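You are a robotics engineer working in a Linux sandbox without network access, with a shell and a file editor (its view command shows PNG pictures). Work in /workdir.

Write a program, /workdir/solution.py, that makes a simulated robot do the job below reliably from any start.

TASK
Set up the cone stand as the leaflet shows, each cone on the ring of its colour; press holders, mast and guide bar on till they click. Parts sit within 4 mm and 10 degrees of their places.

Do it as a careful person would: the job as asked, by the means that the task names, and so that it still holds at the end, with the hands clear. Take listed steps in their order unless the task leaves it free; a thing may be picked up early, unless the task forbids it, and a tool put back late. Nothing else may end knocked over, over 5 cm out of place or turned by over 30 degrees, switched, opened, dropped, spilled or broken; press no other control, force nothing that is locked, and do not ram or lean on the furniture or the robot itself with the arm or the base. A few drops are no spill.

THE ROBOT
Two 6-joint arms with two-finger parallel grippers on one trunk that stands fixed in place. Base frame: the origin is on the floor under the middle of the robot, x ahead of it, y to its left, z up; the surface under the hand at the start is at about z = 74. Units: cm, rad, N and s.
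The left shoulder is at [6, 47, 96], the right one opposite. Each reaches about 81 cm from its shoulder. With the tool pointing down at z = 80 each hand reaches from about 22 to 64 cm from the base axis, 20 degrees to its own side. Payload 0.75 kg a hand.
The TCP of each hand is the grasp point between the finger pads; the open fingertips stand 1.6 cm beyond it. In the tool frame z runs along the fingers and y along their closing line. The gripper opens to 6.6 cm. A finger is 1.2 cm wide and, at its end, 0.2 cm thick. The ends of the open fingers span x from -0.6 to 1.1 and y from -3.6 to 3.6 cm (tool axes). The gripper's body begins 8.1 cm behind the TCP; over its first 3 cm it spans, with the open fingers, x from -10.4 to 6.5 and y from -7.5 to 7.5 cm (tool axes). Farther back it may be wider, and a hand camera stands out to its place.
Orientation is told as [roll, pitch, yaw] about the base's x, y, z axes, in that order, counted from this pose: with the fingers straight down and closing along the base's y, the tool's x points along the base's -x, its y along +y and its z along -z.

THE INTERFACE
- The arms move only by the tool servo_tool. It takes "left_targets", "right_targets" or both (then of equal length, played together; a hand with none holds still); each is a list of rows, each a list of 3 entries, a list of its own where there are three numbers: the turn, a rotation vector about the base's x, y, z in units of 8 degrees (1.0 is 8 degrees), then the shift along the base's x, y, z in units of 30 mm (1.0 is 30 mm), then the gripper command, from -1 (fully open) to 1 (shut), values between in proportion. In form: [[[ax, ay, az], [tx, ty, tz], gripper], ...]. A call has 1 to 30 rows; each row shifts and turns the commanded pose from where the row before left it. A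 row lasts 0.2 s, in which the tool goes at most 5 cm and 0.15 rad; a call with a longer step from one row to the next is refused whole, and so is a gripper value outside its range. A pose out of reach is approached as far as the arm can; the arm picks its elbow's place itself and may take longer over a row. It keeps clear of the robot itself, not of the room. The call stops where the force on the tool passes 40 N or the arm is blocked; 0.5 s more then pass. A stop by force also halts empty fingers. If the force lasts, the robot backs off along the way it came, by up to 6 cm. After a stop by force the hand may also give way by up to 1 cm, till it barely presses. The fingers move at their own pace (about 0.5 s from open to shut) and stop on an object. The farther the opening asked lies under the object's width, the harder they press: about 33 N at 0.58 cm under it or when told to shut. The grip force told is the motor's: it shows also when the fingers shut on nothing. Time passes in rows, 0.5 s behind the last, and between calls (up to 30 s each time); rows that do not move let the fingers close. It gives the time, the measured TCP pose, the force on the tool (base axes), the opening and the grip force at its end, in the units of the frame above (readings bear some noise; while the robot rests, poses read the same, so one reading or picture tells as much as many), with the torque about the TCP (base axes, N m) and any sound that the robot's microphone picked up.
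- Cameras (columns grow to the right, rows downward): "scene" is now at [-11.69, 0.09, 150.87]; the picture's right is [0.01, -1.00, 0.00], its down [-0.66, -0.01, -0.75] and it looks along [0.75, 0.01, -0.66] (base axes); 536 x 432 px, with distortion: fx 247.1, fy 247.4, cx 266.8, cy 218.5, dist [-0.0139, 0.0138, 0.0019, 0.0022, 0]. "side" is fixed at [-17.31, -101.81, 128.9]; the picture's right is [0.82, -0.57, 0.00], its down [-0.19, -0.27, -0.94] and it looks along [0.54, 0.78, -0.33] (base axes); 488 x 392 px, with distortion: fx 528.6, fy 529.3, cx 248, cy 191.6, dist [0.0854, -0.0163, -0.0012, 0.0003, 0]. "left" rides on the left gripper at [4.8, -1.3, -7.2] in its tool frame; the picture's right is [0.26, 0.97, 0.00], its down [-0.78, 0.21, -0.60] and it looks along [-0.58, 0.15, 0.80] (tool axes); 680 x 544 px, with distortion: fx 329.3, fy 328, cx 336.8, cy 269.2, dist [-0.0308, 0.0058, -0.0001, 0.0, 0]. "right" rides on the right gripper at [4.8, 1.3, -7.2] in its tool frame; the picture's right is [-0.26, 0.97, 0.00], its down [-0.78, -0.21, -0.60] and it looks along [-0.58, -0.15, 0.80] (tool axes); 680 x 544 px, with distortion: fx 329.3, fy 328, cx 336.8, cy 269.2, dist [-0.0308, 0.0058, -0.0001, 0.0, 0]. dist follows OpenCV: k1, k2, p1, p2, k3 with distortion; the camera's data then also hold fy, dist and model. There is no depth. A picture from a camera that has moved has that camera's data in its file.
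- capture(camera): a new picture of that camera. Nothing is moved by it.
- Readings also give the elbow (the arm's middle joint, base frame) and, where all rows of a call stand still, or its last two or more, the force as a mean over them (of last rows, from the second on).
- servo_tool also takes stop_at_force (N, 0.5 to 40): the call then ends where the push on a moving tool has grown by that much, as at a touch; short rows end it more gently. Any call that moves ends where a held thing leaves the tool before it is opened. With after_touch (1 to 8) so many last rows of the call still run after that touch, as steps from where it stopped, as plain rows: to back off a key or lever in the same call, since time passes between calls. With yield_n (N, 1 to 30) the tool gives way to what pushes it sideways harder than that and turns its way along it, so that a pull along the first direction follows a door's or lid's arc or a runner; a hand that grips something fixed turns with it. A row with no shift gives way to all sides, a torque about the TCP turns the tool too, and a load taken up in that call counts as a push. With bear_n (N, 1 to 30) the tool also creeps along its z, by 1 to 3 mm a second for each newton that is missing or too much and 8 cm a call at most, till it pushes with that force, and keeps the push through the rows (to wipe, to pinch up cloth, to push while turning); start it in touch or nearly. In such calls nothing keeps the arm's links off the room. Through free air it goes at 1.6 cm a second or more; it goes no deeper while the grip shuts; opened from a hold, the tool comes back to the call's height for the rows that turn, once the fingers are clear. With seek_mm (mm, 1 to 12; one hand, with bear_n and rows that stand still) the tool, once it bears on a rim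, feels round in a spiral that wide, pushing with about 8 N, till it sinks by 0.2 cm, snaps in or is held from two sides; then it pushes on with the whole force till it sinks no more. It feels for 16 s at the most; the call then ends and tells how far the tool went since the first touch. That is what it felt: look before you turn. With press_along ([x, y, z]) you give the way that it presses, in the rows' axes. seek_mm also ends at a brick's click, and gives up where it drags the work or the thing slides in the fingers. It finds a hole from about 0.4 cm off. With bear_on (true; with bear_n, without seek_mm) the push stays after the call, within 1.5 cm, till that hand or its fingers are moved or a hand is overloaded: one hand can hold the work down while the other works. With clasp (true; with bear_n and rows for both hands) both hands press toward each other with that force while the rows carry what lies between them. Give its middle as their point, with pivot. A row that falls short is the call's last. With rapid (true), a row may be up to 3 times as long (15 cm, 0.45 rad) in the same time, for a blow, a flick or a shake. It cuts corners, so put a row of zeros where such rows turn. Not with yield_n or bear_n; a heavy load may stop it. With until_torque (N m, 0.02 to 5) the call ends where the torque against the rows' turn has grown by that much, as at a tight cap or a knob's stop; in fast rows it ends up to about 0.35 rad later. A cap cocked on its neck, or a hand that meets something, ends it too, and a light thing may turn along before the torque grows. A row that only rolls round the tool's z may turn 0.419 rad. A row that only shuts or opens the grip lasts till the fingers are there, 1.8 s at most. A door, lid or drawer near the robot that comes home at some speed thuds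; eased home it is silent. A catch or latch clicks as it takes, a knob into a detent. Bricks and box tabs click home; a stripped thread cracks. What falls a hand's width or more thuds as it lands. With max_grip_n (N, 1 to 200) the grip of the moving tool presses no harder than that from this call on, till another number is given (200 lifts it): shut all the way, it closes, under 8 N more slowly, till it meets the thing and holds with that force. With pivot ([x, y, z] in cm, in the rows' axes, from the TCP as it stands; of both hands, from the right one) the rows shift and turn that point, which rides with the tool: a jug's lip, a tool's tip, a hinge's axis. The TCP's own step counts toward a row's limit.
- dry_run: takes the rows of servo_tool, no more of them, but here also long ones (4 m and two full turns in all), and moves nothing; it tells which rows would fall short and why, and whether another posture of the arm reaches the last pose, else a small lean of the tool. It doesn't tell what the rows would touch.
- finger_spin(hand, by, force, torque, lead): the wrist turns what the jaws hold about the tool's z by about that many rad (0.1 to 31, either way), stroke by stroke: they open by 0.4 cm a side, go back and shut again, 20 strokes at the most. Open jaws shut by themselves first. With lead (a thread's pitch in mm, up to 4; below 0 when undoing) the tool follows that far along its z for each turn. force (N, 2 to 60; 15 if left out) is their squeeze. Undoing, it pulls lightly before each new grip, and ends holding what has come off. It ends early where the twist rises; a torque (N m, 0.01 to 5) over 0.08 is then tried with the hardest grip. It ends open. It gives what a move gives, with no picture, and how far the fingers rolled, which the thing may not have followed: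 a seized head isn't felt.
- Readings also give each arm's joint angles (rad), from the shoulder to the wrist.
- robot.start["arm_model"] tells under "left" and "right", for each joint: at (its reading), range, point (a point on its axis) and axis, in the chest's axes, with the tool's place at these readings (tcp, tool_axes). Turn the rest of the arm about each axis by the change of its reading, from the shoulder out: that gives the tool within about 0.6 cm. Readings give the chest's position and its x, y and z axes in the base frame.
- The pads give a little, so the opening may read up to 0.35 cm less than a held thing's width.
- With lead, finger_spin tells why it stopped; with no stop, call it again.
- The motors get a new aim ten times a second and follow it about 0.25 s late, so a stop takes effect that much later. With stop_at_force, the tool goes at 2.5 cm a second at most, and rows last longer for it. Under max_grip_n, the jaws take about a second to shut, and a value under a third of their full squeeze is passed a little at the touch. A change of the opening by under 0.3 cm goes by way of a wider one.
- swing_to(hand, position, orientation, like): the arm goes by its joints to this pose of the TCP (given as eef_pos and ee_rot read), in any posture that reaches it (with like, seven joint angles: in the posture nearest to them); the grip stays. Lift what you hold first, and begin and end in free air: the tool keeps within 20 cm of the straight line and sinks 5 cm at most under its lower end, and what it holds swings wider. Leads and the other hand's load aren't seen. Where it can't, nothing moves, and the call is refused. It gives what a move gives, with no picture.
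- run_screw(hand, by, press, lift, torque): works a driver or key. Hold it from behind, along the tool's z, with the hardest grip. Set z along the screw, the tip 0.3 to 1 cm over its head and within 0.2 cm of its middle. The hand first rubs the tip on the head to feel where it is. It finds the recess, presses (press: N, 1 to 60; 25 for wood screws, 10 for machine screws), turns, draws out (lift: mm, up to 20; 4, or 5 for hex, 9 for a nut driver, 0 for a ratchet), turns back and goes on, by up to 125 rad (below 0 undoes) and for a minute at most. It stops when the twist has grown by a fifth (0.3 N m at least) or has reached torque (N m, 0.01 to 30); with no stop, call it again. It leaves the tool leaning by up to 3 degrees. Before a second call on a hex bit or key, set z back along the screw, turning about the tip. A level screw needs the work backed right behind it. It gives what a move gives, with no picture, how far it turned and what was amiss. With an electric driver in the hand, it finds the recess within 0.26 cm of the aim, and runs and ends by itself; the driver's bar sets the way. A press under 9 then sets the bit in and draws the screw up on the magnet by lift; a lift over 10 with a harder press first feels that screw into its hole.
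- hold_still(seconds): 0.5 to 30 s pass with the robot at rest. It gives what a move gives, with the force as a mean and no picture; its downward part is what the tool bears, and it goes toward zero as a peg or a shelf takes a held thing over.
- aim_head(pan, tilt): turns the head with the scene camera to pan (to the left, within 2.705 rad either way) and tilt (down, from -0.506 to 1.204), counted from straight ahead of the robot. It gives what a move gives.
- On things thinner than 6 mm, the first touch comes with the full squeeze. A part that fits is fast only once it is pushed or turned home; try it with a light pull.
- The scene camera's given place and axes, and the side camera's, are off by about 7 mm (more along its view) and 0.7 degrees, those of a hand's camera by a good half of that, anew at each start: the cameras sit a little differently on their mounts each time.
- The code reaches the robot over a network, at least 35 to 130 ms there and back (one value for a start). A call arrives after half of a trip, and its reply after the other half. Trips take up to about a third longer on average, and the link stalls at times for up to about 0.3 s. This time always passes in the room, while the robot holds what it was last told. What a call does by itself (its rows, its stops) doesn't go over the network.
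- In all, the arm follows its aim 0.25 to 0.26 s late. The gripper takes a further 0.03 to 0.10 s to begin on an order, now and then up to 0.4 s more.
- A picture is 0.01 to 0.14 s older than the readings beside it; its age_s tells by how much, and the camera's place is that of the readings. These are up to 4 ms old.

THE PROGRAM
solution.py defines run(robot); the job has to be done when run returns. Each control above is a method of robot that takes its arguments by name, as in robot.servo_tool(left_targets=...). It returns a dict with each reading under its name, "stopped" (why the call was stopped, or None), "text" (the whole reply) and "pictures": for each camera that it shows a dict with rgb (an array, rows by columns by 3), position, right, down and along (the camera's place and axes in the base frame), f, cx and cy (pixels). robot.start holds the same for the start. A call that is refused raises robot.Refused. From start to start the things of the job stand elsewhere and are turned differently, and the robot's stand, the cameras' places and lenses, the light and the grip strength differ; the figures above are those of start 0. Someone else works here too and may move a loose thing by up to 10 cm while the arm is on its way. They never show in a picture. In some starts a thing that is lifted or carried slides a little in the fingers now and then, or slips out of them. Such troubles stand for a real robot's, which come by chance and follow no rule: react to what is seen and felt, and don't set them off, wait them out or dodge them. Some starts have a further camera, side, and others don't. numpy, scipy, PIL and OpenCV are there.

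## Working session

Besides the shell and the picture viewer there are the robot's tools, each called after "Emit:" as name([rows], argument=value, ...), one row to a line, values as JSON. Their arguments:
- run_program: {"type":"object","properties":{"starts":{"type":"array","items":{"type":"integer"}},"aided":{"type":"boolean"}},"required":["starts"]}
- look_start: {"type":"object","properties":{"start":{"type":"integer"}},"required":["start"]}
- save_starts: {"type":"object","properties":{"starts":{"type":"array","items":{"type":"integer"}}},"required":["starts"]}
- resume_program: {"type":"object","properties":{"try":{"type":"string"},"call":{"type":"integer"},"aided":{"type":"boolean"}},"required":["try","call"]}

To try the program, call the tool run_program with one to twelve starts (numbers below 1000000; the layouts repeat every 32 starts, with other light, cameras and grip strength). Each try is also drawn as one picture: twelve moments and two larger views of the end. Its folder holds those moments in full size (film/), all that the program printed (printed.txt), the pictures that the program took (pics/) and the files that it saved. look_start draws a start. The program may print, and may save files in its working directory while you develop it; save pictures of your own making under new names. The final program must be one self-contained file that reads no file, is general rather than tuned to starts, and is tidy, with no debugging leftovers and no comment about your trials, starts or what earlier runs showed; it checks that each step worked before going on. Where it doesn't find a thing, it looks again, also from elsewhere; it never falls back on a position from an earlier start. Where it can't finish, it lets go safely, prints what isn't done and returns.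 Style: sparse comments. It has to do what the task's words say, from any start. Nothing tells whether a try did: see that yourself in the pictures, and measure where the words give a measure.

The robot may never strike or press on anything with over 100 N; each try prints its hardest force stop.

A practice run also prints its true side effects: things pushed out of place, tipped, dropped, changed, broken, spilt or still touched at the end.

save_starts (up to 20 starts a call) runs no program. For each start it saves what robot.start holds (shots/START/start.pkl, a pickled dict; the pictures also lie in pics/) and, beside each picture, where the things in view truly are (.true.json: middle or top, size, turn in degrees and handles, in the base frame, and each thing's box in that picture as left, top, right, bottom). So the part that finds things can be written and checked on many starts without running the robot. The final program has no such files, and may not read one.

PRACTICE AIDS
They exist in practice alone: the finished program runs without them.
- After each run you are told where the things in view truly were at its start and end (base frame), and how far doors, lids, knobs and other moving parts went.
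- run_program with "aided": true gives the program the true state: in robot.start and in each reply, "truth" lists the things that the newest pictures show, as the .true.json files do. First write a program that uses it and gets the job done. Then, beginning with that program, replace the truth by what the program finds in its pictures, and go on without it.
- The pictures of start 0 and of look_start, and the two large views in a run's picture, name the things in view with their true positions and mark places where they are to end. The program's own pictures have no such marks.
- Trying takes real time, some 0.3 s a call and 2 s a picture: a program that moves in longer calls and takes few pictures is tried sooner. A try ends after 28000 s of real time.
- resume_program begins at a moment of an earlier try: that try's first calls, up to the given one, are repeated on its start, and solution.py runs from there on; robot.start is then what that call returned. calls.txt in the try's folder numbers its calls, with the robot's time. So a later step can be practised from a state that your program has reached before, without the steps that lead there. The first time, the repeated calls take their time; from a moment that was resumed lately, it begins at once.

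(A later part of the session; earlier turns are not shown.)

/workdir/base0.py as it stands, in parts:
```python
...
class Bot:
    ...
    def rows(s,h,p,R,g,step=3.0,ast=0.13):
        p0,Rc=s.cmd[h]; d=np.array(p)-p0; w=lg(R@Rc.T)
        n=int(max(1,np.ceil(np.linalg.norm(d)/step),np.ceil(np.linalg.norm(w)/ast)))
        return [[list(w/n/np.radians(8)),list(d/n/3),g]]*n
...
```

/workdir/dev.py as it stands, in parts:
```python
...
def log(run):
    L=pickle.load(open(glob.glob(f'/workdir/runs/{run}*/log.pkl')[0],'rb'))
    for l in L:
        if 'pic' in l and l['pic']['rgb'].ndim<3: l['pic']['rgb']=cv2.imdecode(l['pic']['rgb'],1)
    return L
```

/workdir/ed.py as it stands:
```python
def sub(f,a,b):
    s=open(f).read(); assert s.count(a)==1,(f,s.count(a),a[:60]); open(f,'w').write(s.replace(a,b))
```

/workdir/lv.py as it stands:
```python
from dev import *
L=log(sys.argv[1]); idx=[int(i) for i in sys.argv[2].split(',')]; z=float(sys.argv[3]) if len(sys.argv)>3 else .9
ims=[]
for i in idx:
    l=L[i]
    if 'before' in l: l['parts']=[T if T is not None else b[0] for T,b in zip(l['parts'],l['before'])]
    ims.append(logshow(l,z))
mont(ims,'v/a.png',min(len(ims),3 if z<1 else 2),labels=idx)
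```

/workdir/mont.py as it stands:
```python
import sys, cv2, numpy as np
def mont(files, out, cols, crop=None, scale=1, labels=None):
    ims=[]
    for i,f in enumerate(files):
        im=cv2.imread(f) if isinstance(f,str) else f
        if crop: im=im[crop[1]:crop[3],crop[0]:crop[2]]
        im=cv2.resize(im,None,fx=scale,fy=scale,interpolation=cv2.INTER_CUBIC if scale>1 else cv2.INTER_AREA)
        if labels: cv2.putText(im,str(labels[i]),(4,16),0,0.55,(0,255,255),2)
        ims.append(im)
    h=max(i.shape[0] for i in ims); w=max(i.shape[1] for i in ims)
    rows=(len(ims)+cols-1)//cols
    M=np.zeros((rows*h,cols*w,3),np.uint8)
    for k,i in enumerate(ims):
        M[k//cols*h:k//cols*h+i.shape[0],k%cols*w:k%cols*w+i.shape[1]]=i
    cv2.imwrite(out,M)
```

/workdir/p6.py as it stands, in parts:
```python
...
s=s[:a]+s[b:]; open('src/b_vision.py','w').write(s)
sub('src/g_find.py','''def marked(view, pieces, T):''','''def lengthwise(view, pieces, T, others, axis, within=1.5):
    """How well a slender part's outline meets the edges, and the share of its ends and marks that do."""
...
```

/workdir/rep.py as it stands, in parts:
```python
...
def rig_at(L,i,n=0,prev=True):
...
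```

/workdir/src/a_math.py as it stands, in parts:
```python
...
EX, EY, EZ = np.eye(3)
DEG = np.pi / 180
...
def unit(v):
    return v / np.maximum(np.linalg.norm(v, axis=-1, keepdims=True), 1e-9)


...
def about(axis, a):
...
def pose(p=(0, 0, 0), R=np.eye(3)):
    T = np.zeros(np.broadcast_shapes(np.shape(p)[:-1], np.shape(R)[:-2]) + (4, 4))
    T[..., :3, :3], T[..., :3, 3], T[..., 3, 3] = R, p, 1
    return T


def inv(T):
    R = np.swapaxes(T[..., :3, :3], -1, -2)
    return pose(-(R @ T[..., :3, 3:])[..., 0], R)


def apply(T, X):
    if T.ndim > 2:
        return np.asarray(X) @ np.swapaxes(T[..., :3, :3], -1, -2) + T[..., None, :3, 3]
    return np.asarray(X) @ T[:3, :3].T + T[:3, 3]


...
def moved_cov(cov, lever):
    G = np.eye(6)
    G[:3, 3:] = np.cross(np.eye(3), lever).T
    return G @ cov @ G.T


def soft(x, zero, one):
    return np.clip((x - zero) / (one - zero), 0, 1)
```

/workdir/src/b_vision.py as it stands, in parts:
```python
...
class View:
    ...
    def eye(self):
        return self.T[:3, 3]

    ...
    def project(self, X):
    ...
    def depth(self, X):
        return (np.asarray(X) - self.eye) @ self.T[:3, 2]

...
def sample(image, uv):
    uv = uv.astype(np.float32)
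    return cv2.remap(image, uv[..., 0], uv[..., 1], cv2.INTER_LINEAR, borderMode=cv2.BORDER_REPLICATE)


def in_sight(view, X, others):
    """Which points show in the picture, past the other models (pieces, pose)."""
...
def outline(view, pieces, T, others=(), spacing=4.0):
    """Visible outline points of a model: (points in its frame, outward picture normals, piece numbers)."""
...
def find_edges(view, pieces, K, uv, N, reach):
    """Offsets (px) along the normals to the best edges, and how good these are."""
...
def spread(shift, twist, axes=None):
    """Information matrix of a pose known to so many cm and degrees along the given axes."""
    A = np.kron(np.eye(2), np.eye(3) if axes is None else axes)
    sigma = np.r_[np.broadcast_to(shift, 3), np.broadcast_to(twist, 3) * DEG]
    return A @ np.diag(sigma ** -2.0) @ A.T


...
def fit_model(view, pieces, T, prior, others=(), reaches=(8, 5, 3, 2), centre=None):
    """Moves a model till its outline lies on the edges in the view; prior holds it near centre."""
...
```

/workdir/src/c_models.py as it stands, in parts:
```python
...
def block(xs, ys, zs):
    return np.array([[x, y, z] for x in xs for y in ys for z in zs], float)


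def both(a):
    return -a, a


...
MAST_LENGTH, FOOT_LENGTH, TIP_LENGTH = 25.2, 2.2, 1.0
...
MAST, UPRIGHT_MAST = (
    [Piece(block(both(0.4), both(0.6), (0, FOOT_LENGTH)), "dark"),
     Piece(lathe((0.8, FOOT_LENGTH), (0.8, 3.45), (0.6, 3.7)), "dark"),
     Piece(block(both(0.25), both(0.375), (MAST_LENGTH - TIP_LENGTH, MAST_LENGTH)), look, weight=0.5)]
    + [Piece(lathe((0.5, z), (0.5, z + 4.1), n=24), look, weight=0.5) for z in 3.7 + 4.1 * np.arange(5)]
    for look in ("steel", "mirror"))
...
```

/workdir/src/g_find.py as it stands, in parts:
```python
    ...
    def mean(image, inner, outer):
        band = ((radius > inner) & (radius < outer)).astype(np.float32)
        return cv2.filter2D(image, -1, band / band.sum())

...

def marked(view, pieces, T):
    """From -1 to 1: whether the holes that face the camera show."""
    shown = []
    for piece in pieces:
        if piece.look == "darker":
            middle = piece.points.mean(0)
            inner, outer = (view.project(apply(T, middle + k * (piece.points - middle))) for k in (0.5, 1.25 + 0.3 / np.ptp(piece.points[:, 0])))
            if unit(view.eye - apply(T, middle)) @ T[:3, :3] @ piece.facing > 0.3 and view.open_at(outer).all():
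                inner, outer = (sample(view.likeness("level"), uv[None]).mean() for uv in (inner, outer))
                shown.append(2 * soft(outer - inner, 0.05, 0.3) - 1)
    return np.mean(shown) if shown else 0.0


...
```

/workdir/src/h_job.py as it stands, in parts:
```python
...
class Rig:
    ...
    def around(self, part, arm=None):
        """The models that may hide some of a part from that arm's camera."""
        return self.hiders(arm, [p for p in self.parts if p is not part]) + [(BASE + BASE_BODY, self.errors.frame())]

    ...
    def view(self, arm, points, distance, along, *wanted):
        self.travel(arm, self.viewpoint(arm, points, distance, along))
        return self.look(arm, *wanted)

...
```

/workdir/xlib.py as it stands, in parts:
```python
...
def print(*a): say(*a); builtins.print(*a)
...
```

```bash
cd /workdir && cat rep.py rp2.py; sed -n 20,60p dev.py
```

```text
# replays logged looks
from fake import *
def rig_at(L,i,n=0,prev=True):
    l=L[i]; j=Job(Fake(n)); s=L[i-1] if prev else l
    j.errors.x=s['x'].copy(); j.errors.cov=s['cov'].copy(); j.room.board=l['board']; j.room.leaflet=l['leaflet']; j.base_touched=True
    for a,(q,gap,T,m) in zip(j.arms,l['arms']): a.q=q; a.gap=gap; a.mount=m
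    arm=getattr(j,l['cam']); 
    if prev and np.abs(arm.q-s['arms'][arm.side>0][0]).max()>.12: j.errors.moved_far(arm)
    for p,T in zip(j.parts,l['parts']):
        if T is None: continue
        loc=inv(l['B'])@T; p.put(T); p.blur(.2,2)
        if p.kind.round and abs(loc[0,3])<.3 and abs(loc[2,3])<.5 and min(abs(loc[1,3]-y) for y in PIN_Y.values())<.3 and loc[2,2]>.9999: p.bearer=j.errors; p.local=loc; p.fitted=True
    v=logview(l); v.T=arm.tool()@arm.mount
    return j,arm,v
# replays measure() for held mast/bar with the logged prior; prints error against truth
from rep import *
def truthof(l,name):
    c=[t for t in l['truth'] if name in t['name']]; return c[0] if c else None
for run in sys.argv[1].split(','):
    L=log(run); n=int(run.split('start')[1])%32
    for i,l in enumerate(L):
        if l['tool'] is None or 'before' not in l: continue
        for k,name,mid in ((8,'mast',12.6),(9,'bar',.85)):
            T0,cov=l['before'][k]
            if T0 is None or l['parts'][k] is None or T0[2,3]<77.6: continue
            j,arm,v=rig_at(L,i,0,False); p=j.parts[k]
            holder=min(j.arms,key=lambda a:min(s.distance(apply(inv(T0),apply(a.tool(),PINCH))) for s in p.kind.solids))
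            held=min(s.distance(apply(inv(T0),apply(holder.tool(),PINCH))) for s in p.kind.solids)<1.2 and holder.gap<2
            if not held: continue
            # the prior was logged before the base update: carry it along with the hand
            if holder is arm:
                jp,ap,_=rig_at(L,i,0,True); T0=arm.tool()@inv(ap.tool())@T0
            else:
                jp,ap,_=rig_at(L,i,0,True); T0=holder.tool()@inv(ap.other.tool())@T0
            p.put(T0,holder); p.cov=cov
            same=i and L[i-1]['cam']==l['cam'] and np.abs(L[i-1]['arms'][arm.side>0][0]-arm.q).max()<.01
            doubts=[(0.05,0.7),(0.3,4),(0.8,12)] if holder is arm else [(0.08,0.3),(0.3,2),(0.9,10)] if same else [(0.3,2),(0.9,10)]
            r=j.measure(p,v,arm,doubts)
            t=truthof(l,name); b=truthof(l,'stand base')
            if not t or r is None: continue
            e=lambda T:(apply(T,[0,0,mid])-t['centre'],round(np.degrees(angle(T[:3,2],EZ))))
            fit=fit_model(v,UPRIGHT_MAST if k==8 and p.T[2,2]>.9 else p.pieces,p.T,spread(.001,.01),j.around(p,arm),(2,))
            print(run[:3],run[9:],i,name,'own' if holder is arm else 'obs*' if same else 'obs',r,f'{fit.support:.2f}','true tilt',t['tilt'],'old',*e(l['parts'][k]),'new',*e(p.T))
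        if not len(X): continue
        uv=view.project(apply(T,X)); off,q=find_edges(view,pieces,K,uv,N,2)
        for u,o,qq in zip(uv,off,q):
            cv2.circle(im,tuple(np.round(((u-[x0,y0]+.5)*z-.5)*16).astype(int)),16,(0,255,0) if qq>.15 and abs(o)<1.2 else (255,0,255),-1,cv2.LINE_AA,4)
    return cv2.rotate(im,cv2.ROTATE_180) if flip else im
def logview(l):
    v=View(l['pic'],l.get('gain',1.))
    if l['tool'] is None: v.T=l['T']; return v
    v.T=inv(l['tool'])@l['T']; v.paint(v.blocked,finger_model(l['gap'])[1],np.eye(4)); v.blocked=cv2.dilate(v.blocked,np.ones((7,7))); v.T=l['T']; return v
MODELS=[HOLDER]*4+[cone_model(c) for c in COLOURS]+[MAST,BAR]
def logshow(l,z=1,box=None,gain=.65):
    return show(logview(l),[(BASE,l['B'])]+[(m,T) for m,T in zip(MODELS,l['parts']) if T is not None],z,box,gain,flip=l['tool'] is not None)
def log(run):
    L=pickle.load(open(glob.glob(f'/workdir/runs/{run}*/log.pkl')[0],'rb'))
    for l in L:
        if 'pic' in l and l['pic']['rgb'].ndim<3: l['pic']['rgb']=cv2.imdecode(l['pic']['rgb'],1)
    return L
```

```bash
cd /workdir && cat > rl.py <<'E'
# roll scan of the mast's foot against truth
from rep import *
import rp_h
def scan(v,T,others,pieces):
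    out=[]
    for a in np.arange(0,180,10):
        S=T@pose(R=about(2,a*DEG))
        lever=np.array([0,0,2.]); axes=np.kron(np.eye(2),S[:3,:3]); cov=moved_cov(np.linalg.inv(spread(.1,(.3,.3,.5))),-lever)
        f=fit_model(v,pieces[:2],S,np.linalg.inv(axes@cov@axes.T),others,(4,2))
        X,N,K=outline(v,pieces[:2],f.T,others,2.0)
        if (K==0).sum()<15: return None
        off,q=find_edges(v,pieces[:2],K,v.project(apply(f.T,X)),N,3)
        g=(q>.15)*np.exp(-((off-np.median(off[K==1]) if (K==1).sum()>10 else off)/0.8)**2/2)
        out.append(g[K==0].mean())
    return np.array(out),(K==0).sum()
for run in sys.argv[1].split(','):
    L=log(run); n=int(run.split('start')[1])%32
    for i,l in enumerate(L):
        T=l['parts'][8]
        if l['tool'] is None or T is None: continue
        t=[t for t in l['truth'] if 'mast' in t['name']]
        if not t or t[0]['tilt']>10 or t[0]['centre'][2]<92: continue
        j,arm,v=rig_at(L,i,n,False); p=j.mast
        yaw=np.degrees(np.arctan2(T[1,0],T[0,0])); err=(t[0]['yaw']-90-yaw+90)%180-90
        r=scan(v,T,j.around(p,arm),UPRIGHT_MAST)
        if r is None: continue
        s,c=r; best=(10*s.argmax()+90)%180-90
        print(run[:3],run[9:],i,l['cam'][0],c,f'true {err:4.0f} best {best:4.0f}',' '.join(f'{x*100:2.0f}' for x in np.roll(s,9)))
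E
sed -i '/import rp_h/d' rl.py; python3 rl.py 025_start24,025_start2,025_start5,025_start7,025_start9,025_start10 2>&1 | tail -80 | cut -c1-130
```

```text
025 24 70 r 57 true  -36 best  -40 12 18 51 72 73 92 82 26 29 57 65 65 73 44  8 30 12 39
025 24 71 r 55 true  -39 best  -50 15 18 41 60 94 89 91 82 36 53 72 93 88 92 70 25 18 17
025 24 72 r 57 true  -37 best  -40 14 12 16 24 60 89 77 69 78 86 56 66 84 66 66 77 77 38
025 24 73 r 56 true  -37 best    0  2  0  0  4 59 92 56 50 60 94 58 86 84 51 50 80 82 38
025 24 75 r 61 true  -38 best  -40 22 23 37 62 18 87 41 26 26 16 19 21 25 15 20 12 13 18
025 24 76 r 57 true  -35 best  -30  9  9 11 15 40 78 81 72 78 71 31 43 71 61 60 67 48 15
025 24 77 r 56 true  -34 best  -30 12 11 11 17 46 84 89 80 80 47 19 48 72 68 67 65 27 10
025 24 78 r 39 true  -34 best   40  5  0  3  1 42 61 87 88 65 49 39 48 71 92 89 55 50 20
025 24 80 r 59 true  -32 best  -30 10 10 12 15 34 86 89 81 80 72 29 42 79 70 64 73 51 16
025 24 81 r 57 true  -30 best  -30 18 16 19 20 34 79 93 83 91 90 58 48 89 90 82 91 74 39
025 24 82 r 58 true  -29 best  -10 15 17 18 23 45 84 90 88 91 64 28 52 86 86 85 82 50 19
025 24 83 r 42 true  -28 best   40  2  0  0  2 19 64 67 70 69 58 10 31 64 70 69 67 54  3
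025 24 85 r 58 true  -26 best  -20  6  5 10 11 35 68 75 78 75 57 20 40 63 70 69 64 38  5
025 24 86 r 56 true  -26 best  -30 19 15 16 19 31 72 95 91 92 78 37 38 82 93 90 92 64 29
025 24 87 r 55 true  -24 best  -30 16 18 18 21 45 82 92 90 89 61 28 53 85 89 90 81 44 19
025 24 88 r 41 true  -24 best  -20  0  4  0  7 20 53 65 66 63 31 10 32 62 65 61 63 23  3
025 24 90 r 60 true  -24 best  -30  8 28  7 44 55 81 90 72 45 32 46 60 72 69 51 35 22 30
025 24 91 r 60 true  -25 best  -30 40  9 13 36 73 77 95 78 26 19 37 73 69 73 45  7  6 36
025 24 92 r 55 true  -28 best  -30 32  9 26 51 66 65 83 67 19 34 65 62 61 71 42  3 20 10
025 24 93 r 33 true  -30 best  -30 44  8 39 75 87 86 99 70 16 48 89 84 88 99 48  4 26 14
025 24 95 r 58 true  -34 best  -30  8 12 37 72 69 67 88 31 33 50 72 64 70 66 17 11 36 35
025 24 96 r 58 true  -14 best    0 13 10 16 11 11 40 75 84 88 90 52 17 46 77 76 78 77 30
025 24 97 r 56 true  -11 best  -10 20 48 41 14 30 57 77 81 87 69 25 39 62 71 72 73 44 11
025 24 98 r 35 true  -10 best  -10 20 33 54  0 13 55 92 91 94 52 16 26 69 93 91 92 45  4
025 24 100 r 42 true   -8 best  -10 57 66 33 11 13 17 19 50 94 86 69 65 73 42 53 75 57 49
025 24 101 r 56 true   -6 best   60 18 57 55 19 34 62 91 85 88 88 43 53 75 91 86 92 82 34
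025 24 102 r 58 true   -6 best    0 53 18 47 23 52 80 67 61 76 80 39 72 78 62 61 78 69 26
025 24 103 r 44 true   -5 best   30 43  2 46  8 30 73 70 66 77 62 18 50 78 66 69 77 54 16
025 24 118 r 64 true  -14 best  -10 14 31 70 47 34 24 25 72 84 81 46 34 22 25 63 44  3  7
025 24 119 r 56 true  -13 best  -10 48 51 34 21 52 93 91 87 95 68 32 64 95 89 92 92 65 24
025 24 120 r 57 true  -12 best  -10 42 53 33 22 48 85 92 91 93 68 30 58 90 90 91 89 61 22
025 24 121 r 41 true  -11 best   40 35 30 24  3 38 77 78 83 75 75 13 63 76 83 83 74 73  3
025 24 123 r 57 true  -10 best  -10 24 24 59 52 27 18 20 44 97 86 45 23 16 19 46 71 13 13
025 24 124 r 57 true   -9 best   60 48 27 47 24 58 92 87 86 94 77 33 63 94 84 85 94 67 25
025 24 125 r 59 true   -8 best  -40 54 27 46 23 55 89 78 74 89 76 33 66 87 75 74 87 63 19
025 24 126 r 41 true   -7 best   60 46 11 43  3 29 62 61 62 63 52  9 36 62 63 59 63 45  6
025 24 128 r 62 true   -4 best    0  3  2 44 57 31 12 13 22 70 93 54 25 12 12 20 68 33  2
025 24 129 r 55 true   -3 best   30 28 26 55 21 55 95 85 75 86 94 50 62 96 81 76 89 87 37
025 24 130 r 57 true   -3 best    0 25 18 24 32 74 83 62 60 77 94 50 92 77 59 60 85 85 32
025 2 60 l 43 true    4 best    0 61 67 69 77 58 20 46 79 85 96 92 57 18 12  8 10 11 33
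025 2 61 l 57 true    4 best   50  8 31 63 68 48 40 54 81 59 80 71 52 55 75 87 50 11  8
025 2 62 l 55 true    3 best   10 12 24 44 62 58 54 56 49 52 70 76 61 56 56 41 27 25  5
025 5 59 l 37 true   -0 best    0  9 32 63 47 37 40 45 53 78 89 59 40 42 44 46 45 15  9
025 5 60 l 58 true   -1 best    0 15 15 16 44 59 43 39 46 60 78 59 62 43 37 42 58 64 21
025 5 61 l 58 true   -1 best    0 14 15 39 63 64 44 37 44 67 81 77 71 41 37 42 69 79 32
025 7 56 r 63 true    2 best    0 11  5 64 51 23 19 25 45 77 96 51 25 25 29 46 52 33 10
025 7 57 r 62 true    2 best    0 13  6 69 45 19 20 26 44 75 95 49 24 21 30 44 49 31 14
025 7 58 r 56 true    2 best    0  8  5 58 50 22 16 20 41 68 97 52 23 17 25 40 59 31  1
025 9 55 l 42 true    1 best    0 55 70 74 77 54 20 43 77 92 98 86 49 17 13 12 14  7 21
025 9 56 l 52 true    2 best    0 22 44 93 70 48 44 59 86 72 94 63 45 47 67 94 52 22 42
025 9 57 l 55 true    1 best  -20 25 49 77 64 48 50 61 79 54 75 57 46 50 65 75 36 30 24
025 10 62 r 34 true   -3 best    0 15 13 26 53 78 67 63 67 78 93 81 82 68 63 65 78 77 37
```

```bash
cd /workdir && cat > rl2.py <<'E'
from rep import *
ROLLS=np.arange(-90,90,3)*DEG
def foot_turns(view,T,others):
    corners=block(both(0.4),both(0.6),[0])
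    turned=T@pose(R=about(2,ROLLS))
    X=apply(turned,(corners[:,None]+np.linspace(0.25,1.35,8)[:,None]*EZ).reshape(-1,3)).reshape(len(ROLLS),4,8,3)
    seen=in_sight(view,X.reshape(-1,3),others).reshape(X.shape[:3]).all((0,1))
    a,b=view.project(apply(T,[0*EZ,EZ])); 
    scale=view.K[0,0]/view.depth(T[:3,3])
    if seen.sum()<4 or scale<9 or np.linalg.norm(b-a)<0.45*scale: return None
    across=unit((b-a)[::-1]*[1,-1]); uv=view.project(X[:,:,seen])
    line=uv[...,None,:]+np.arange(-4,4.1,0.5)[:,None]*across
    colour=np.log(sample(view.rgb,line.reshape(-1,17,2)).reshape(line.shape[:-1]+(3,)).mean(2)+25)
    slope=np.linalg.norm(colour[...,4:,:]-colour[...,:-4,:],axis=-1)
    place=uv.mean(2)@across; order=np.argsort(place,1); rows=np.arange(len(ROLLS))
    mid=order[:,1:3]; near=np.linalg.norm(X[:,:,0]-view.eye,axis=-1)
    mid=mid[rows,near[rows[:,None],mid].argmin(1)]
    l,r=order[:,0],order[:,3]
    apart=np.minimum(place[rows,mid]-place[rows,l],place[rows,r]-place[rows,mid])
    sl,sr,sm=slope[rows,l],slope[rows,r],slope[rows,mid]
    sc=sl/sl.max()+sr/sr.max()+soft(apart,3,4.5)[:,None]*(sm/(sm+0.08)-0.35)
    return sc.max(1),scale
if __name__=='__main__':
  for run in sys.argv[1].split(','):
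    L=log(run); n=int(run.split('start')[1])%32
    for i,l in enumerate(L):
        T=l['parts'][8]
        if l['tool'] is None or T is None: continue
        t=[t for t in l['truth'] if 'mast' in t['name']]
        if not t or t[0]['tilt']>10 or t[0]['centre'][2]<92: continue
        j,arm,v=rig_at(L,i,n,False); p=j.mast
        yaw=np.degrees(np.arctan2(T[1,0],T[0,0])); err=(t[0]['yaw']-90-yaw+90)%180-90
        r=foot_turns(v,T,j.around(p,arm))
        if r is None: continue
        s,c=r; best=np.degrees(ROLLS[s.argmax()]); far=np.abs((np.degrees(ROLLS)-best+90)%180-90)>20
        print(run[:3],run[9:],i,l['cam'][0],f'{c:.0f} true {err:4.0f} best {best:4.0f} lead {s.max()-s[far].max():.2f}','BAD' if abs((best-err+90)%180-90)>10 else '   ',' '.join(f'{x*100:3.0f}' for x in s[::3]))
E
python3 rl2.py 025_start24,025_start2,025_start5,025_start7,025_start9,025_start10,025_start3,025_start11,025_start13 2>&1 | tail -80 | cut -c1-130
```

```text
025 24 70 r 23 true  -36 best  -33 lead 0.32      98 127 176 200 144 172 227 191 103 121 188 131 124 141 205 160 172 110  52  72
025 24 71 r 20 true  -39 best  -33 lead 0.05      83  81  82 145 183 190 198 184 194 122 111 195 175 142 141 174 159 113 105  55
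025 24 72 r 20 true  -37 best   75 lead 0.21 BAD 148  49  93  92 117 211 186 153 100 116 185 168 188 164 111  97  87 150 222 154
025 24 73 r 20 true  -37 best   69 lead 0.17 BAD 147  45  88  89 115 211 186 151 133 120 186 163 184 163 140 130 144 162 214 150
025 24 75 r 22 true  -38 best  -39 lead 0.81     105  82  77 128 117  99 184 133  99   1  -5  50  66  72 100 103  75  69  70  73
025 24 76 r 21 true  -35 best  -42 lead 0.07     141  37  49 103  90 190 195 167 121 119 180 119 144 193 140  95 103 156 211 132
025 24 77 r 21 true  -34 best  -39 lead 0.17     111  45  60 117  83 174 197 183 124 153 175 100 154 204 161 132 137 161 174 129
025 24 78 r 20 true  -34 best  -39 lead 0.19     103  35  49 106 111 191 216 195 125 171 180  98 150 169 150 154 176 207 173 135
025 24 80 r 21 true  -32 best  -39 lead 0.13     126  43  32  97  98 172 214 193 128 133 183 121 122 189 165 119 141 180 202 136
025 24 81 r 21 true  -30 best  -36 lead 0.00     136  62  35 105 108 187 202 187 135 144 189 162 122 197 161 120 124 181 193 148
025 24 82 r 20 true  -29 best  -36 lead 0.11     115  39  69  92  97 186 205 205 170 176 184 101 159 193 158 135 149 191 151 140
025 24 83 r 20 true  -28 best   24 lead 0.10 BAD 130  82  69  84  76 162 183 175 171 133 183 100 154 192 133 104 118 154 137 144
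025 24 85 r 21 true  -26 best  -21 lead 0.17     126  73  36  72  85 156 191 197 207 151 186 102 117 194 168 133 142 179 132 155
025 24 86 r 20 true  -26 best  -24 lead 0.10     114  68  31  95  98 166 185 199 193 159 191 135 108 192 179 146 144 185 183 147
025 24 87 r 19 true  -24 best  -21 lead 0.23     126  35  78  86  76 164 181 204 214 179 180  99 153 192 159 143 154 166 109 153
025 24 88 r 20 true  -24 best  -15 lead 0.29     143  85  99  82  95 183 178 190 218 195 171 103 152 190 153 144 152 192 116 150
025 24 90 r 22 true  -24 best  -18 lead 0.27      76  83 167 123 201 155 144 183 229 143  89 155 177 124 131 172 202 115 157  78
025 24 91 r 22 true  -25 best  -21 lead 0.47      78  86 164 113 194 166 163 207 240 108 116 162 158 134 153 174 182 108 140  74
025 24 92 r 22 true  -28 best  -24 lead 0.56      93 139 151 142 166 128 181 235 185 111 124 190 155 130 166 166 114 162  94  80
025 24 93 r 21 true  -30 best  -24 lead 0.61      67 122  95 153 159 130 196 242 162  98 139 181 136 117 147 172  95 146  92  73
025 24 95 r 23 true  -34 best  -27 lead 0.51     108 177 133 170 138 160 205 244 111 111 168 165 130 144 181 174 107 117  84  98
025 24 96 r 21 true  -14 best   -9 lead 0.17     142 112  49  61  90 100 175 176 190 207 163 160  96 124 187 147 143 160 182 111
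025 24 97 r 20 true  -11 best   -6 lead 0.40     131  81  81 120 115 139 170 130 188 227 186 107 108 191 143 129 133 159 135  94
025 24 98 r 20 true  -10 best   -6 lead 0.44     134  71  62  94 109 146 161 139 191 233 198 106 103 191 166 137 153 177 135  99
025 24 100 r 17 true   -8 best  -15 lead 0.27     176 203 196 132  99  62 107 149 234 220 174 118 115 153 171 144 193 185 160 156
025 24 101 r 20 true   -6 best   -3 lead 0.41     142  70  46  92 115 134 166 134 141 209 228 168 102 191 184 143 118 162 177  80
025 24 102 r 20 true   -6 best   81 lead 0.04 BAD 106  96 100 151 136 143 120  88 139 182 168 162 160 135  94  84  83 130 152 194
025 24 103 r 20 true   -5 best   -9 lead 0.10      91  98  98 119 138  88 109  99 134 187 112 170 112 122  97  86  99 103  90 177
025 24 118 r 24 true  -14 best  -72 lead 0.19 BAD  95 111 206 148 118  69  99 142 135 179 164 154 120 108  88 116 142 164  75  51
025 24 119 r 20 true  -13 best   -9 lead 0.44      95  43  60 121  95 182 157 118 183 235 188 101 166 178 135 126 142 186 125 118
025 24 120 r 20 true  -12 best   -9 lead 0.39     101  48  58 135  90 189 179 142 182 235 192 101 162 195 153 126 147 189 147 131
025 24 121 r 20 true  -11 best  -63 lead 0.06 BAD  94 101 101 181  99 118  83 109 164 168 137 122 132 112 105  92 107  99 112 167
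025 24 123 r 22 true  -10 best   60 lead 0.04 BAD  77 104 173 111  93  99  90 141 139 175 179 137 139  97 101  94 113 184  86  94
025 24 124 r 20 true   -9 best   -6 lead 0.34     128  46  65 123  95 183 158 121 154 224 195 108 163 191 142 119 138 170 154 123
025 24 125 r 21 true   -8 best   -6 lead 0.32     118  83  82 153 102 175 138 100 159 217 193 125 174 165 113  98 116 160 152 165
025 24 126 r 21 true   -7 best   -9 lead 0.04      91 100 100 154 130 104 123 114 151 195 108 159 118 124 109 105 129 122 111 190
025 24 128 r 23 true   -4 best   -3 lead 0.09      23  77  91 140 101  98  76 125 149 105 173 103 149 111  82  79 100 159  88  79
025 24 129 r 20 true   -3 best   -3 lead 0.15     141  66  71 100 124 183 155 107 119 185 196 170 163 186 134 100 106 151 182 127
025 24 130 r 20 true   -3 best   18 lead 0.05 BAD 125  96  99 146 149 166 108 119 158 178 191 176 196 136 106 113 104 148 178 183
025 2 60 l 17 true    4 best   18 lead 0.05 BAD 199 175 173 187 189 179 149 178 178 166 174 208 216 170 134 100  63 129 154 211
025 2 61 l 21 true    4 best   -6 lead 0.21     117 143 167 119  86  96 126 161 174 190 171 167 159 119  76 120 176 141  97  85
025 2 62 l 20 true    3 best  -15 lead 0.13 BAD 107 159 136 112  84  77 117 142 177 182 145 164 141 105  82 136 160 153  99 100
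025 5 59 l 18 true   -0 best  -12 lead 0.02 BAD  95 171 171 129  90  84 127 116 148 181 141 164 119 101  97 129 144 111 101  79
025 5 60 l 21 true   -1 best   12 lead 0.21 BAD  99  95  89 104 163 141 100  97 149 173 172 181 178 168 115  93  95 131 169 100
025 5 61 l 21 true   -1 best   75 lead 0.01 BAD 101 100  84 166 100  88  74  98 147 137 123 167  95 153  86  77  78  85 166 109
025 7 56 r 23 true    2 best   -6 lead 0.02      61  76 167 114  75 107  91 134 136 186 160 155 143  79  79  81 110 144  86  98
025 7 57 r 23 true    2 best   -6 lead 0.03      68  84 174 125  83  77  94 131 131 182 160 158 143  83  84  97 112 150  97 101
025 7 58 r 22 true    2 best   -6 lead 0.09      56  97 169 109  96  89  82 124 142 170 181 131 138 100  83  95 112 168  79  88
025 9 55 l 17 true    1 best    6 lead 0.17     189 192 182 199 188 139 106 168 188 206 201 219 172 124 122  85  53 110 153 165
025 9 56 l 20 true    2 best   -9 lead 0.21 BAD 106 149 153 106  77  84 102 153 165 191 162 166 135  88  79 115 155 140 100  99
025 9 57 l 20 true    1 best   -9 lead 0.10 BAD 101 165 131 104  72  69  92 145 150 185 141 162 131  73  85 116 145 120 100  99
025 10 62 r 13 true   -3 best  -60 lead 0.01 BAD 102  91 104 179 156 127  94 121 146 115 157 176 149 114 149 117 101 128 178 168
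025 3 56 r 22 true    1 best   -6 lead 0.18     184 122 152 109  21  11  87 116 139 180 202 179 151 166 102 103 180 204 155 161
025 3 57 r 20 true    3 best   -3 lead 0.18      98  80 162 100  77  92  87 153 128 137 180 101 167 132  82  80  71 166 107  99
025 3 58 r 19 true    3 best   -3 lead 0.15      99  96 178 106  74  76  88 156 106 177 177 110 154 126  99  87 102 170  81 100
025 11 73 r 18 true    1 best   75 lead 0.04 BAD 100  90 111 185 127  99 106 116 146 123 132 169 102 149 119 100 104 108 183 107
025 11 74 r 15 true    2 best   -9 lead 0.19 BAD 102 166 156 107  90  91 151 120 159 196 158 134 154 106  99 106 164 167 101 100
025 11 75 r 16 true    2 best   -6 lead 0.12     100  89 171  87  85  78 112 156 108 173 161 110 156 113  80  86  96 177  95 101
025 13 60 l 22 true    2 best   63 lead 0.09 BAD  97 133 149  88  86  74  78 154 113 173 134 154 152  93  76  86 125 182  83 100
025 13 61 l 20 true    1 best  -18 lead 0.05 BAD 100  95  86 158 149  99 123 141 198 151 171 193 146 163 121 124 104 122 163 110
025 13 62 l 20 true    1 best  -18 lead 0.02 BAD 100  99  93 168 102  77  93 148 176 132 143 165 105 161 132  89  82  89 150 127
```

```bash
cd /workdir && python3 - <<'E'
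from ed import sub
sub('src/g_find.py','''def marked(view, pieces, T):''','''def foot_scores(view, T, others):
    """How well the mast's oblong foot meets the edges when turned about the mast by each of ROLLS."""
    foot, scores = MAST[:2], np.zeros(len(ROLLS))
    for i, S in enumerate(T @ pose(R=about(2, ROLLS))):
        cov = moved_cov(np.linalg.inv(spread(0.1, (0.3, 0.3, 2), S[:3, :3])), -FOOT_LENGTH * S[:3, 2])
        S = fit_model(view, foot, S, np.linalg.inv(cov), others, (4, 2)).T
        X, N, K = outline(view, foot, S, others, 2.0)
        if np.sum(K == 0) < 28 or np.sum(K == 1) < 10:
            return 0 * scores
        offset, quality = find_edges(view, foot, K, view.project(apply(S, X)), N, 3)
        scores[i] = np.mean(((quality > 0.15) * np.exp(-(offset - np.median(offset[K == 1])) ** 2 / 1.3))[K == 0])
    return scores


def marked(view, pieces, T):''')
E
sed -n 1,12p src/g_find.py
cat > rl3.py <<'E'
from rep import *
import dev
dev.ROLLS=ROLLS=np.arange(-90,90,10)*DEG
rng=np.random.default_rng(0); res=[]
for run in sys.argv[1].split(','):
    L=log(run); n=int(run.split('start')[1])%32
    for i,l in enumerate(L):
        T=l['parts'][8]
        if l['tool'] is None or T is None: continue
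        t=[t for t in l['truth'] if 'mast' in t['name']]
        if not t or (t[0]['tilt']<10 and t[0]['centre'][2]<90.6): continue
        j,arm,v=rig_at(L,i,n,False); p=j.mast; o=j.around(p,arm)
        kind='up' if t[0]['tilt']<10 and t[0]['centre'][2]>90 else 'lie' if t[0]['centre'][2]<77 else 'air'
        if kind=='up':
            yaw=np.degrees(np.arctan2(T[1,0],T[0,0])); T=T@pose(R=about(2,((t[0]['yaw']-90-yaw+90)%180-90)*DEG))
        t0=time.process_time(); s=foot_scores(v,T,o)
        if not s.any(): continue
        eye=apply(inv(T),v.eye)
        res.append(dict(run=run,i=i,kind=kind,s=s,d=v.depth(T[:3,3]),el=np.degrees(np.arcsin(unit(eye)[2])),t=time.process_time()-t0))
pickle.dump(res,open(sys.argv[2],'wb'))
E
export OMP_NUM_THREADS=1; (python3 rl3.py 025_start24,025_start2,025_start5,025_start7,025_start9,025_start10,025_start3,025_start11,025_start13 v/r1.pkl & python3 rl3.py 025_start20,025_start21,025_start31,024_start1,024_start17,024_start28,024_start29,024_start4,024_start8 v/r2.pkl; wait) 2>&1 | tail
python3 - <<'E'
import pickle,numpy as np
R=pickle.load(open('v/r1.pkl','rb'))+pickle.load(open('v/r2.pkl','rb'))
A=np.arange(-90,90,10)
print(len(R),np.mean([r['t'] for r in R]))
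for kind in ('up','lie','air'):
  for lo,hi in ((-90,25),(25,90)):
    S=[r for r in R if r['kind']==kind and lo<=r['el']<hi and not(r['run']=='025_start24' and kind!='up')]
    if not S: continue
    near=lambda s,k:max(s[(k+d)%18] for d in (-1,0,1))
    lead=np.array([r['s'].max()-near(r['s'],9) for r in S])
    print(kind,lo,len(S),'false lead',np.sort(lead)[::-1][:8].round(2),'best ok',np.mean([abs(A[r['s'].argmax()])<=10 for r in S]).round(2),'top',np.mean([r['s'].max() for r in S]).round(2))
    for m in (.1,.15,.2):
        print('    margin',m,'switch right/wrong by error',[ (A[k],round(np.mean([r['s'].max()-near(r['s'],k)>m and abs(A[r['s'].argmax()])<=10 for r in S]),2),round(np.mean([r['s'].max()-near(r['s'],k)>m and abs(A[r['s'].argmax()])>10 for r in S]),2)) for k in (0,3,5,6,7,11,12,13,15)].__repr__().replace('np.float64','').replace('np.int64','').replace('(','').replace(')',''))
E
```

```text
# ---------------------------------------------------------------- finding things anywhere in a picture

BOARD_COLOUR = np.array([175, 140, 106])
LACKS = {"yellow": (-0.15, -0.05, 1), "green": (1, 0.5, 0.92), "red": (0.15, 0.93, 1), "blue": (1, 0.58, 0.08)}


def grown(mask, pixels):
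    return cv2.dilate(mask, cv2.getStructuringElement(cv2.MORPH_ELLIPSE, (2 * int(pixels) + 1,) * 2))


130 0.252287809823077
up -90 58 false lead [0.05 0.05 0.03 0.03 0.03 0.03 0.03 0.02] best ok 0.59 top 0.88
    margin 0.1 switch right/wrong by error [-90, 0.48, 0.33, -60, 0.47, 0.19, -40, 0.47, 0.31, -30, 0.4, 0.24, -20, 0.26, 0.05, 20, 0.16, 0.26, 30, 0.29, 0.21, 40, 0.36, 0.21, 60, 0.24, 0.05]
    margin 0.15 switch right/wrong by error [-90, 0.45, 0.31, -60, 0.4, 0.19, -40, 0.41, 0.31, -30, 0.31, 0.22, -20, 0.17, 0.05, 20, 0.09, 0.21, 30, 0.17, 0.19, 40, 0.28, 0.19, 60, 0.14, 0.0]
    margin 0.2 switch right/wrong by error [-90, 0.45, 0.28, -60, 0.34, 0.17, -40, 0.31, 0.26, -30, 0.29, 0.22, -20, 0.14, 0.05, 20, 0.07, 0.21, 30, 0.14, 0.17, 40, 0.17, 0.14, 60, 0.09, 0.0]
up 25 29 false lead [0. 0. 0. 0. 0. 0. 0. 0.] best ok 1.0 top 0.95
    margin 0.1 switch right/wrong by error [-90, 1.0, 0.0, -60, 0.97, 0.0, -40, 1.0, 0.0, -30, 0.97, 0.0, -20, 0.76, 0.0, 20, 0.79, 0.0, 30, 1.0, 0.0, 40, 1.0, 0.0, 60, 1.0, 0.0]
    margin 0.15 switch right/wrong by error [-90, 1.0, 0.0, -60, 0.93, 0.0, -40, 1.0, 0.0, -30, 0.93, 0.0, -20, 0.52, 0.0, 20, 0.55, 0.0, 30, 1.0, 0.0, 40, 0.97, 0.0, 60, 0.97, 0.0]
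    margin 0.2 switch right/wrong by error [-90, 1.0, 0.0, -60, 0.9, 0.0, -40, 1.0, 0.0, -30, 0.83, 0.0, -20, 0.34, 0.0, 20, 0.48, 0.0, 30, 0.83, 0.0, 40, 0.83, 0.0, 60, 0.79, 0.0]
lie -90 24 false lead [0.08 0.06 0.03 0.03 0.01 0.   0.   0.  ] best ok 0.75 top 0.83
    margin 0.1 switch right/wrong by error [-90, 0.75, 0.0, -60, 0.75, 0.08, -40, 0.75, 0.21, -30, 0.71, 0.25, -20, 0.67, 0.21, 20, 0.67, 0.0, 30, 0.67, 0.0, 40, 0.71, 0.04, 60, 0.75, 0.08]
    margin 0.15 switch right/wrong by error [-90, 0.75, 0.0, -60, 0.67, 0.08, -40, 0.71, 0.21, -30, 0.71, 0.25, -20, 0.67, 0.21, 20, 0.54, 0.0, 30, 0.67, 0.0, 40, 0.71, 0.04, 60, 0.71, 0.04]
    margin 0.2 switch right/wrong by error [-90, 0.75, 0.0, -60, 0.62, 0.08, -40, 0.62, 0.21, -30, 0.71, 0.21, -20, 0.46, 0.08, 20, 0.5, 0.0, 30, 0.62, 0.0, 40, 0.67, 0.04, 60, 0.67, 0.04]
lie 25 14 false lead [0. 0. 0. 0. 0. 0. 0. 0.] best ok 1.0 top 0.89
    margin 0.1 switch right/wrong by error [-90, 1.0, 0.0, -60, 1.0, 0.0, -40, 0.93, 0.0, -30, 0.93, 0.0, -20, 0.93, 0.0, 20, 1.0, 0.0, 30, 1.0, 0.0, 40, 1.0, 0.0, 60, 1.0, 0.0]
    margin 0.15 switch right/wrong by error [-90, 1.0, 0.0, -60, 1.0, 0.0, -40, 0.86, 0.0, -30, 0.86, 0.0, -20, 0.86, 0.0, 20, 1.0, 0.0, 30, 1.0, 0.0, 40, 1.0, 0.0, 60, 1.0, 0.0]
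    margin 0.2 switch right/wrong by error [-90, 1.0, 0.0, -60, 0.93, 0.0, -40, 0.86, 0.0, -30, 0.79, 0.0, -20, 0.79, 0.0, 20, 0.93, 0.0, 30, 1.0, 0.0, 40, 1.0, 0.0, 60, 0.93, 0.0]
air -90 1 false lead [0.] best ok 1.0 top 0.82
    margin 0.1 switch right/wrong by error [-90, 1.0, 0.0, -60, 1.0, 0.0, -40, 0.0, 0.0, -30, 0.0, 0.0, -20, 0.0, 0.0, 20, 0.0, 0.0, 30, 0.0, 0.0, 40, 0.0, 0.0, 60, 0.0, 0.0]
    margin 0.15 switch right/wrong by error [-90, 1.0, 0.0, -60, 0.0, 0.0, -40, 0.0, 0.0, -30, 0.0, 0.0, -20, 0.0, 0.0, 20, 0.0, 0.0, 30, 0.0, 0.0, 40, 0.0, 0.0, 60, 0.0, 0.0]
    margin 0.2 switch right/wrong by error [-90, 1.0, 0.0, -60, 0.0, 0.0, -40, 0.0, 0.0, -30, 0.0, 0.0, -20, 0.0, 0.0, 20, 0.0, 0.0, 30, 0.0, 0.0, 40, 0.0, 0.0, 60, 0.0, 0.0]
air 25 1 false lead [0.] best ok 1.0 top 0.69
    margin 0.1 switch right/wrong by error [-90, 0.0, 0.0, -60, 1.0, 0.0, -40, 1.0, 0.0, -30, 1.0, 0.0, -20, 0.0, 0.0, 20, 0.0, 0.0, 30, 0.0, 0.0, 40, 1.0, 0.0, 60, 1.0, 0.0]
    margin 0.15 switch right/wrong by error [-90, 0.0, 0.0, -60, 1.0, 0.0, -40, 1.0, 0.0, -30, 1.0, 0.0, -20, 0.0, 0.0, 20, 0.0, 0.0, 30, 0.0, 0.0, 40, 1.0, 0.0, 60, 1.0, 0.0]
    margin 0.2 switch right/wrong by error [-90, 0.0, 0.0, -60, 1.0, 0.0, -40, 1.0, 0.0, -30, 1.0, 0.0, -20, 0.0, 0.0, 20, 0.0, 0.0, 30, 0.0, 0.0, 40, 1.0, 0.0, 60, 0.0, 0.0]
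```

```bash
cd /workdir && grep -A1 "^  look" runs/025_start24/trace.txt | grep -v "^--" | grep -A1 "look 1\(0[4-9]\|1[0-7]\) " | paste - - | sed 's/  */ /g; s/\t/ /; s/ base \[.*//' | cut -c1-160; python3 lv.py 025_start24 106,107,109,110,112,113 0.9 2>&1 | tail -3
```

```text
 look 104 left base None 0.0 0.0 mas+0.69 0.7s  mas true [53.1, 5.2, 94.2] tilt 0/4 err [ 1.03 -0.92 0.08]
 look 105 left base None 0.0 0.0 mas+0.74 0.5s  mas true [42.1, 46.9, 79.8] tilt 93/90 err [ 0.47 0.09 -0.91]
 look 106 left base None 0.0 0.0 mas+0.77 1.2s  mas true [42.2, 46.8, 74.7] tilt 91/90 err [0.01 0.08 0.33]
 look 107 left base None 0.0 0.0 mas+0.87 0.6s  mas true [42.3, 47.0, 78.8] tilt 91/84 err [ 0.73 -0.41 -1.73]
 look 108 left base None 0.0 0.0 mas+0.85 0.2s  mas true [34.6, 45.4, 80.5] tilt 96/89 err [ 0.92 -0.12 -2.09]
 look 109 left base None 0.0 0.0 mas+0.96 0.7s  mas true [34.1, 45.7, 74.5] tilt 90/91 err [ 0.41 -0.21 0.28]
 look 110 left base None 0.0 0.0 mas+0.73 0.3s  mas true [34.1, 45.7, 78.8] tilt 90/95 err [ 0.21 -0.29 0.16]
 look 111 left base None 0.0 0.0 mas+0.78 0.2s  mas true [54.8, 45.6, 78.5] tilt 84/90 err [ 0.49 -0.06 0.16]
 look 112 left base None 0.0 0.0 mas+0.57 1.5s  mas true [54.9, 45.9, 74.7] tilt 91/85 err [ 0.44 0.02 -0.76]
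 look 113 left base None 0.0 0.0 mas+0.75 0.3s  mas true [54.8, 45.7, 78.7] tilt 90/85 err [ 0.62 -0.17 -0.96]
 look 114 left base None 0.0 0.0 mas+0.75 0.3s  mas true [42.9, 45.7, 79.7] tilt 95/90 err [ 0.16 -0.54 -0.97]
 look 115 left base None 0.0 0.0 mas+0.73 1.4s  mas true [42.7, 45.3, 74.7] tilt 91/90 err [ 0.16 -0.15 0.08]
 look 116 left base None 0.0 0.0 mas+0.95 0.1s  mas true [42.5, 45.5, 79.0] tilt 91/90 err [ 0.38 -0.37 0.05]
 look 117 left base True 0.05 0.1 mas+1.00 0.2s  mas true [52.7, 5.5, 94.9] tilt 1/1 err [ 0.61 -0.24 -0.1 ]
```

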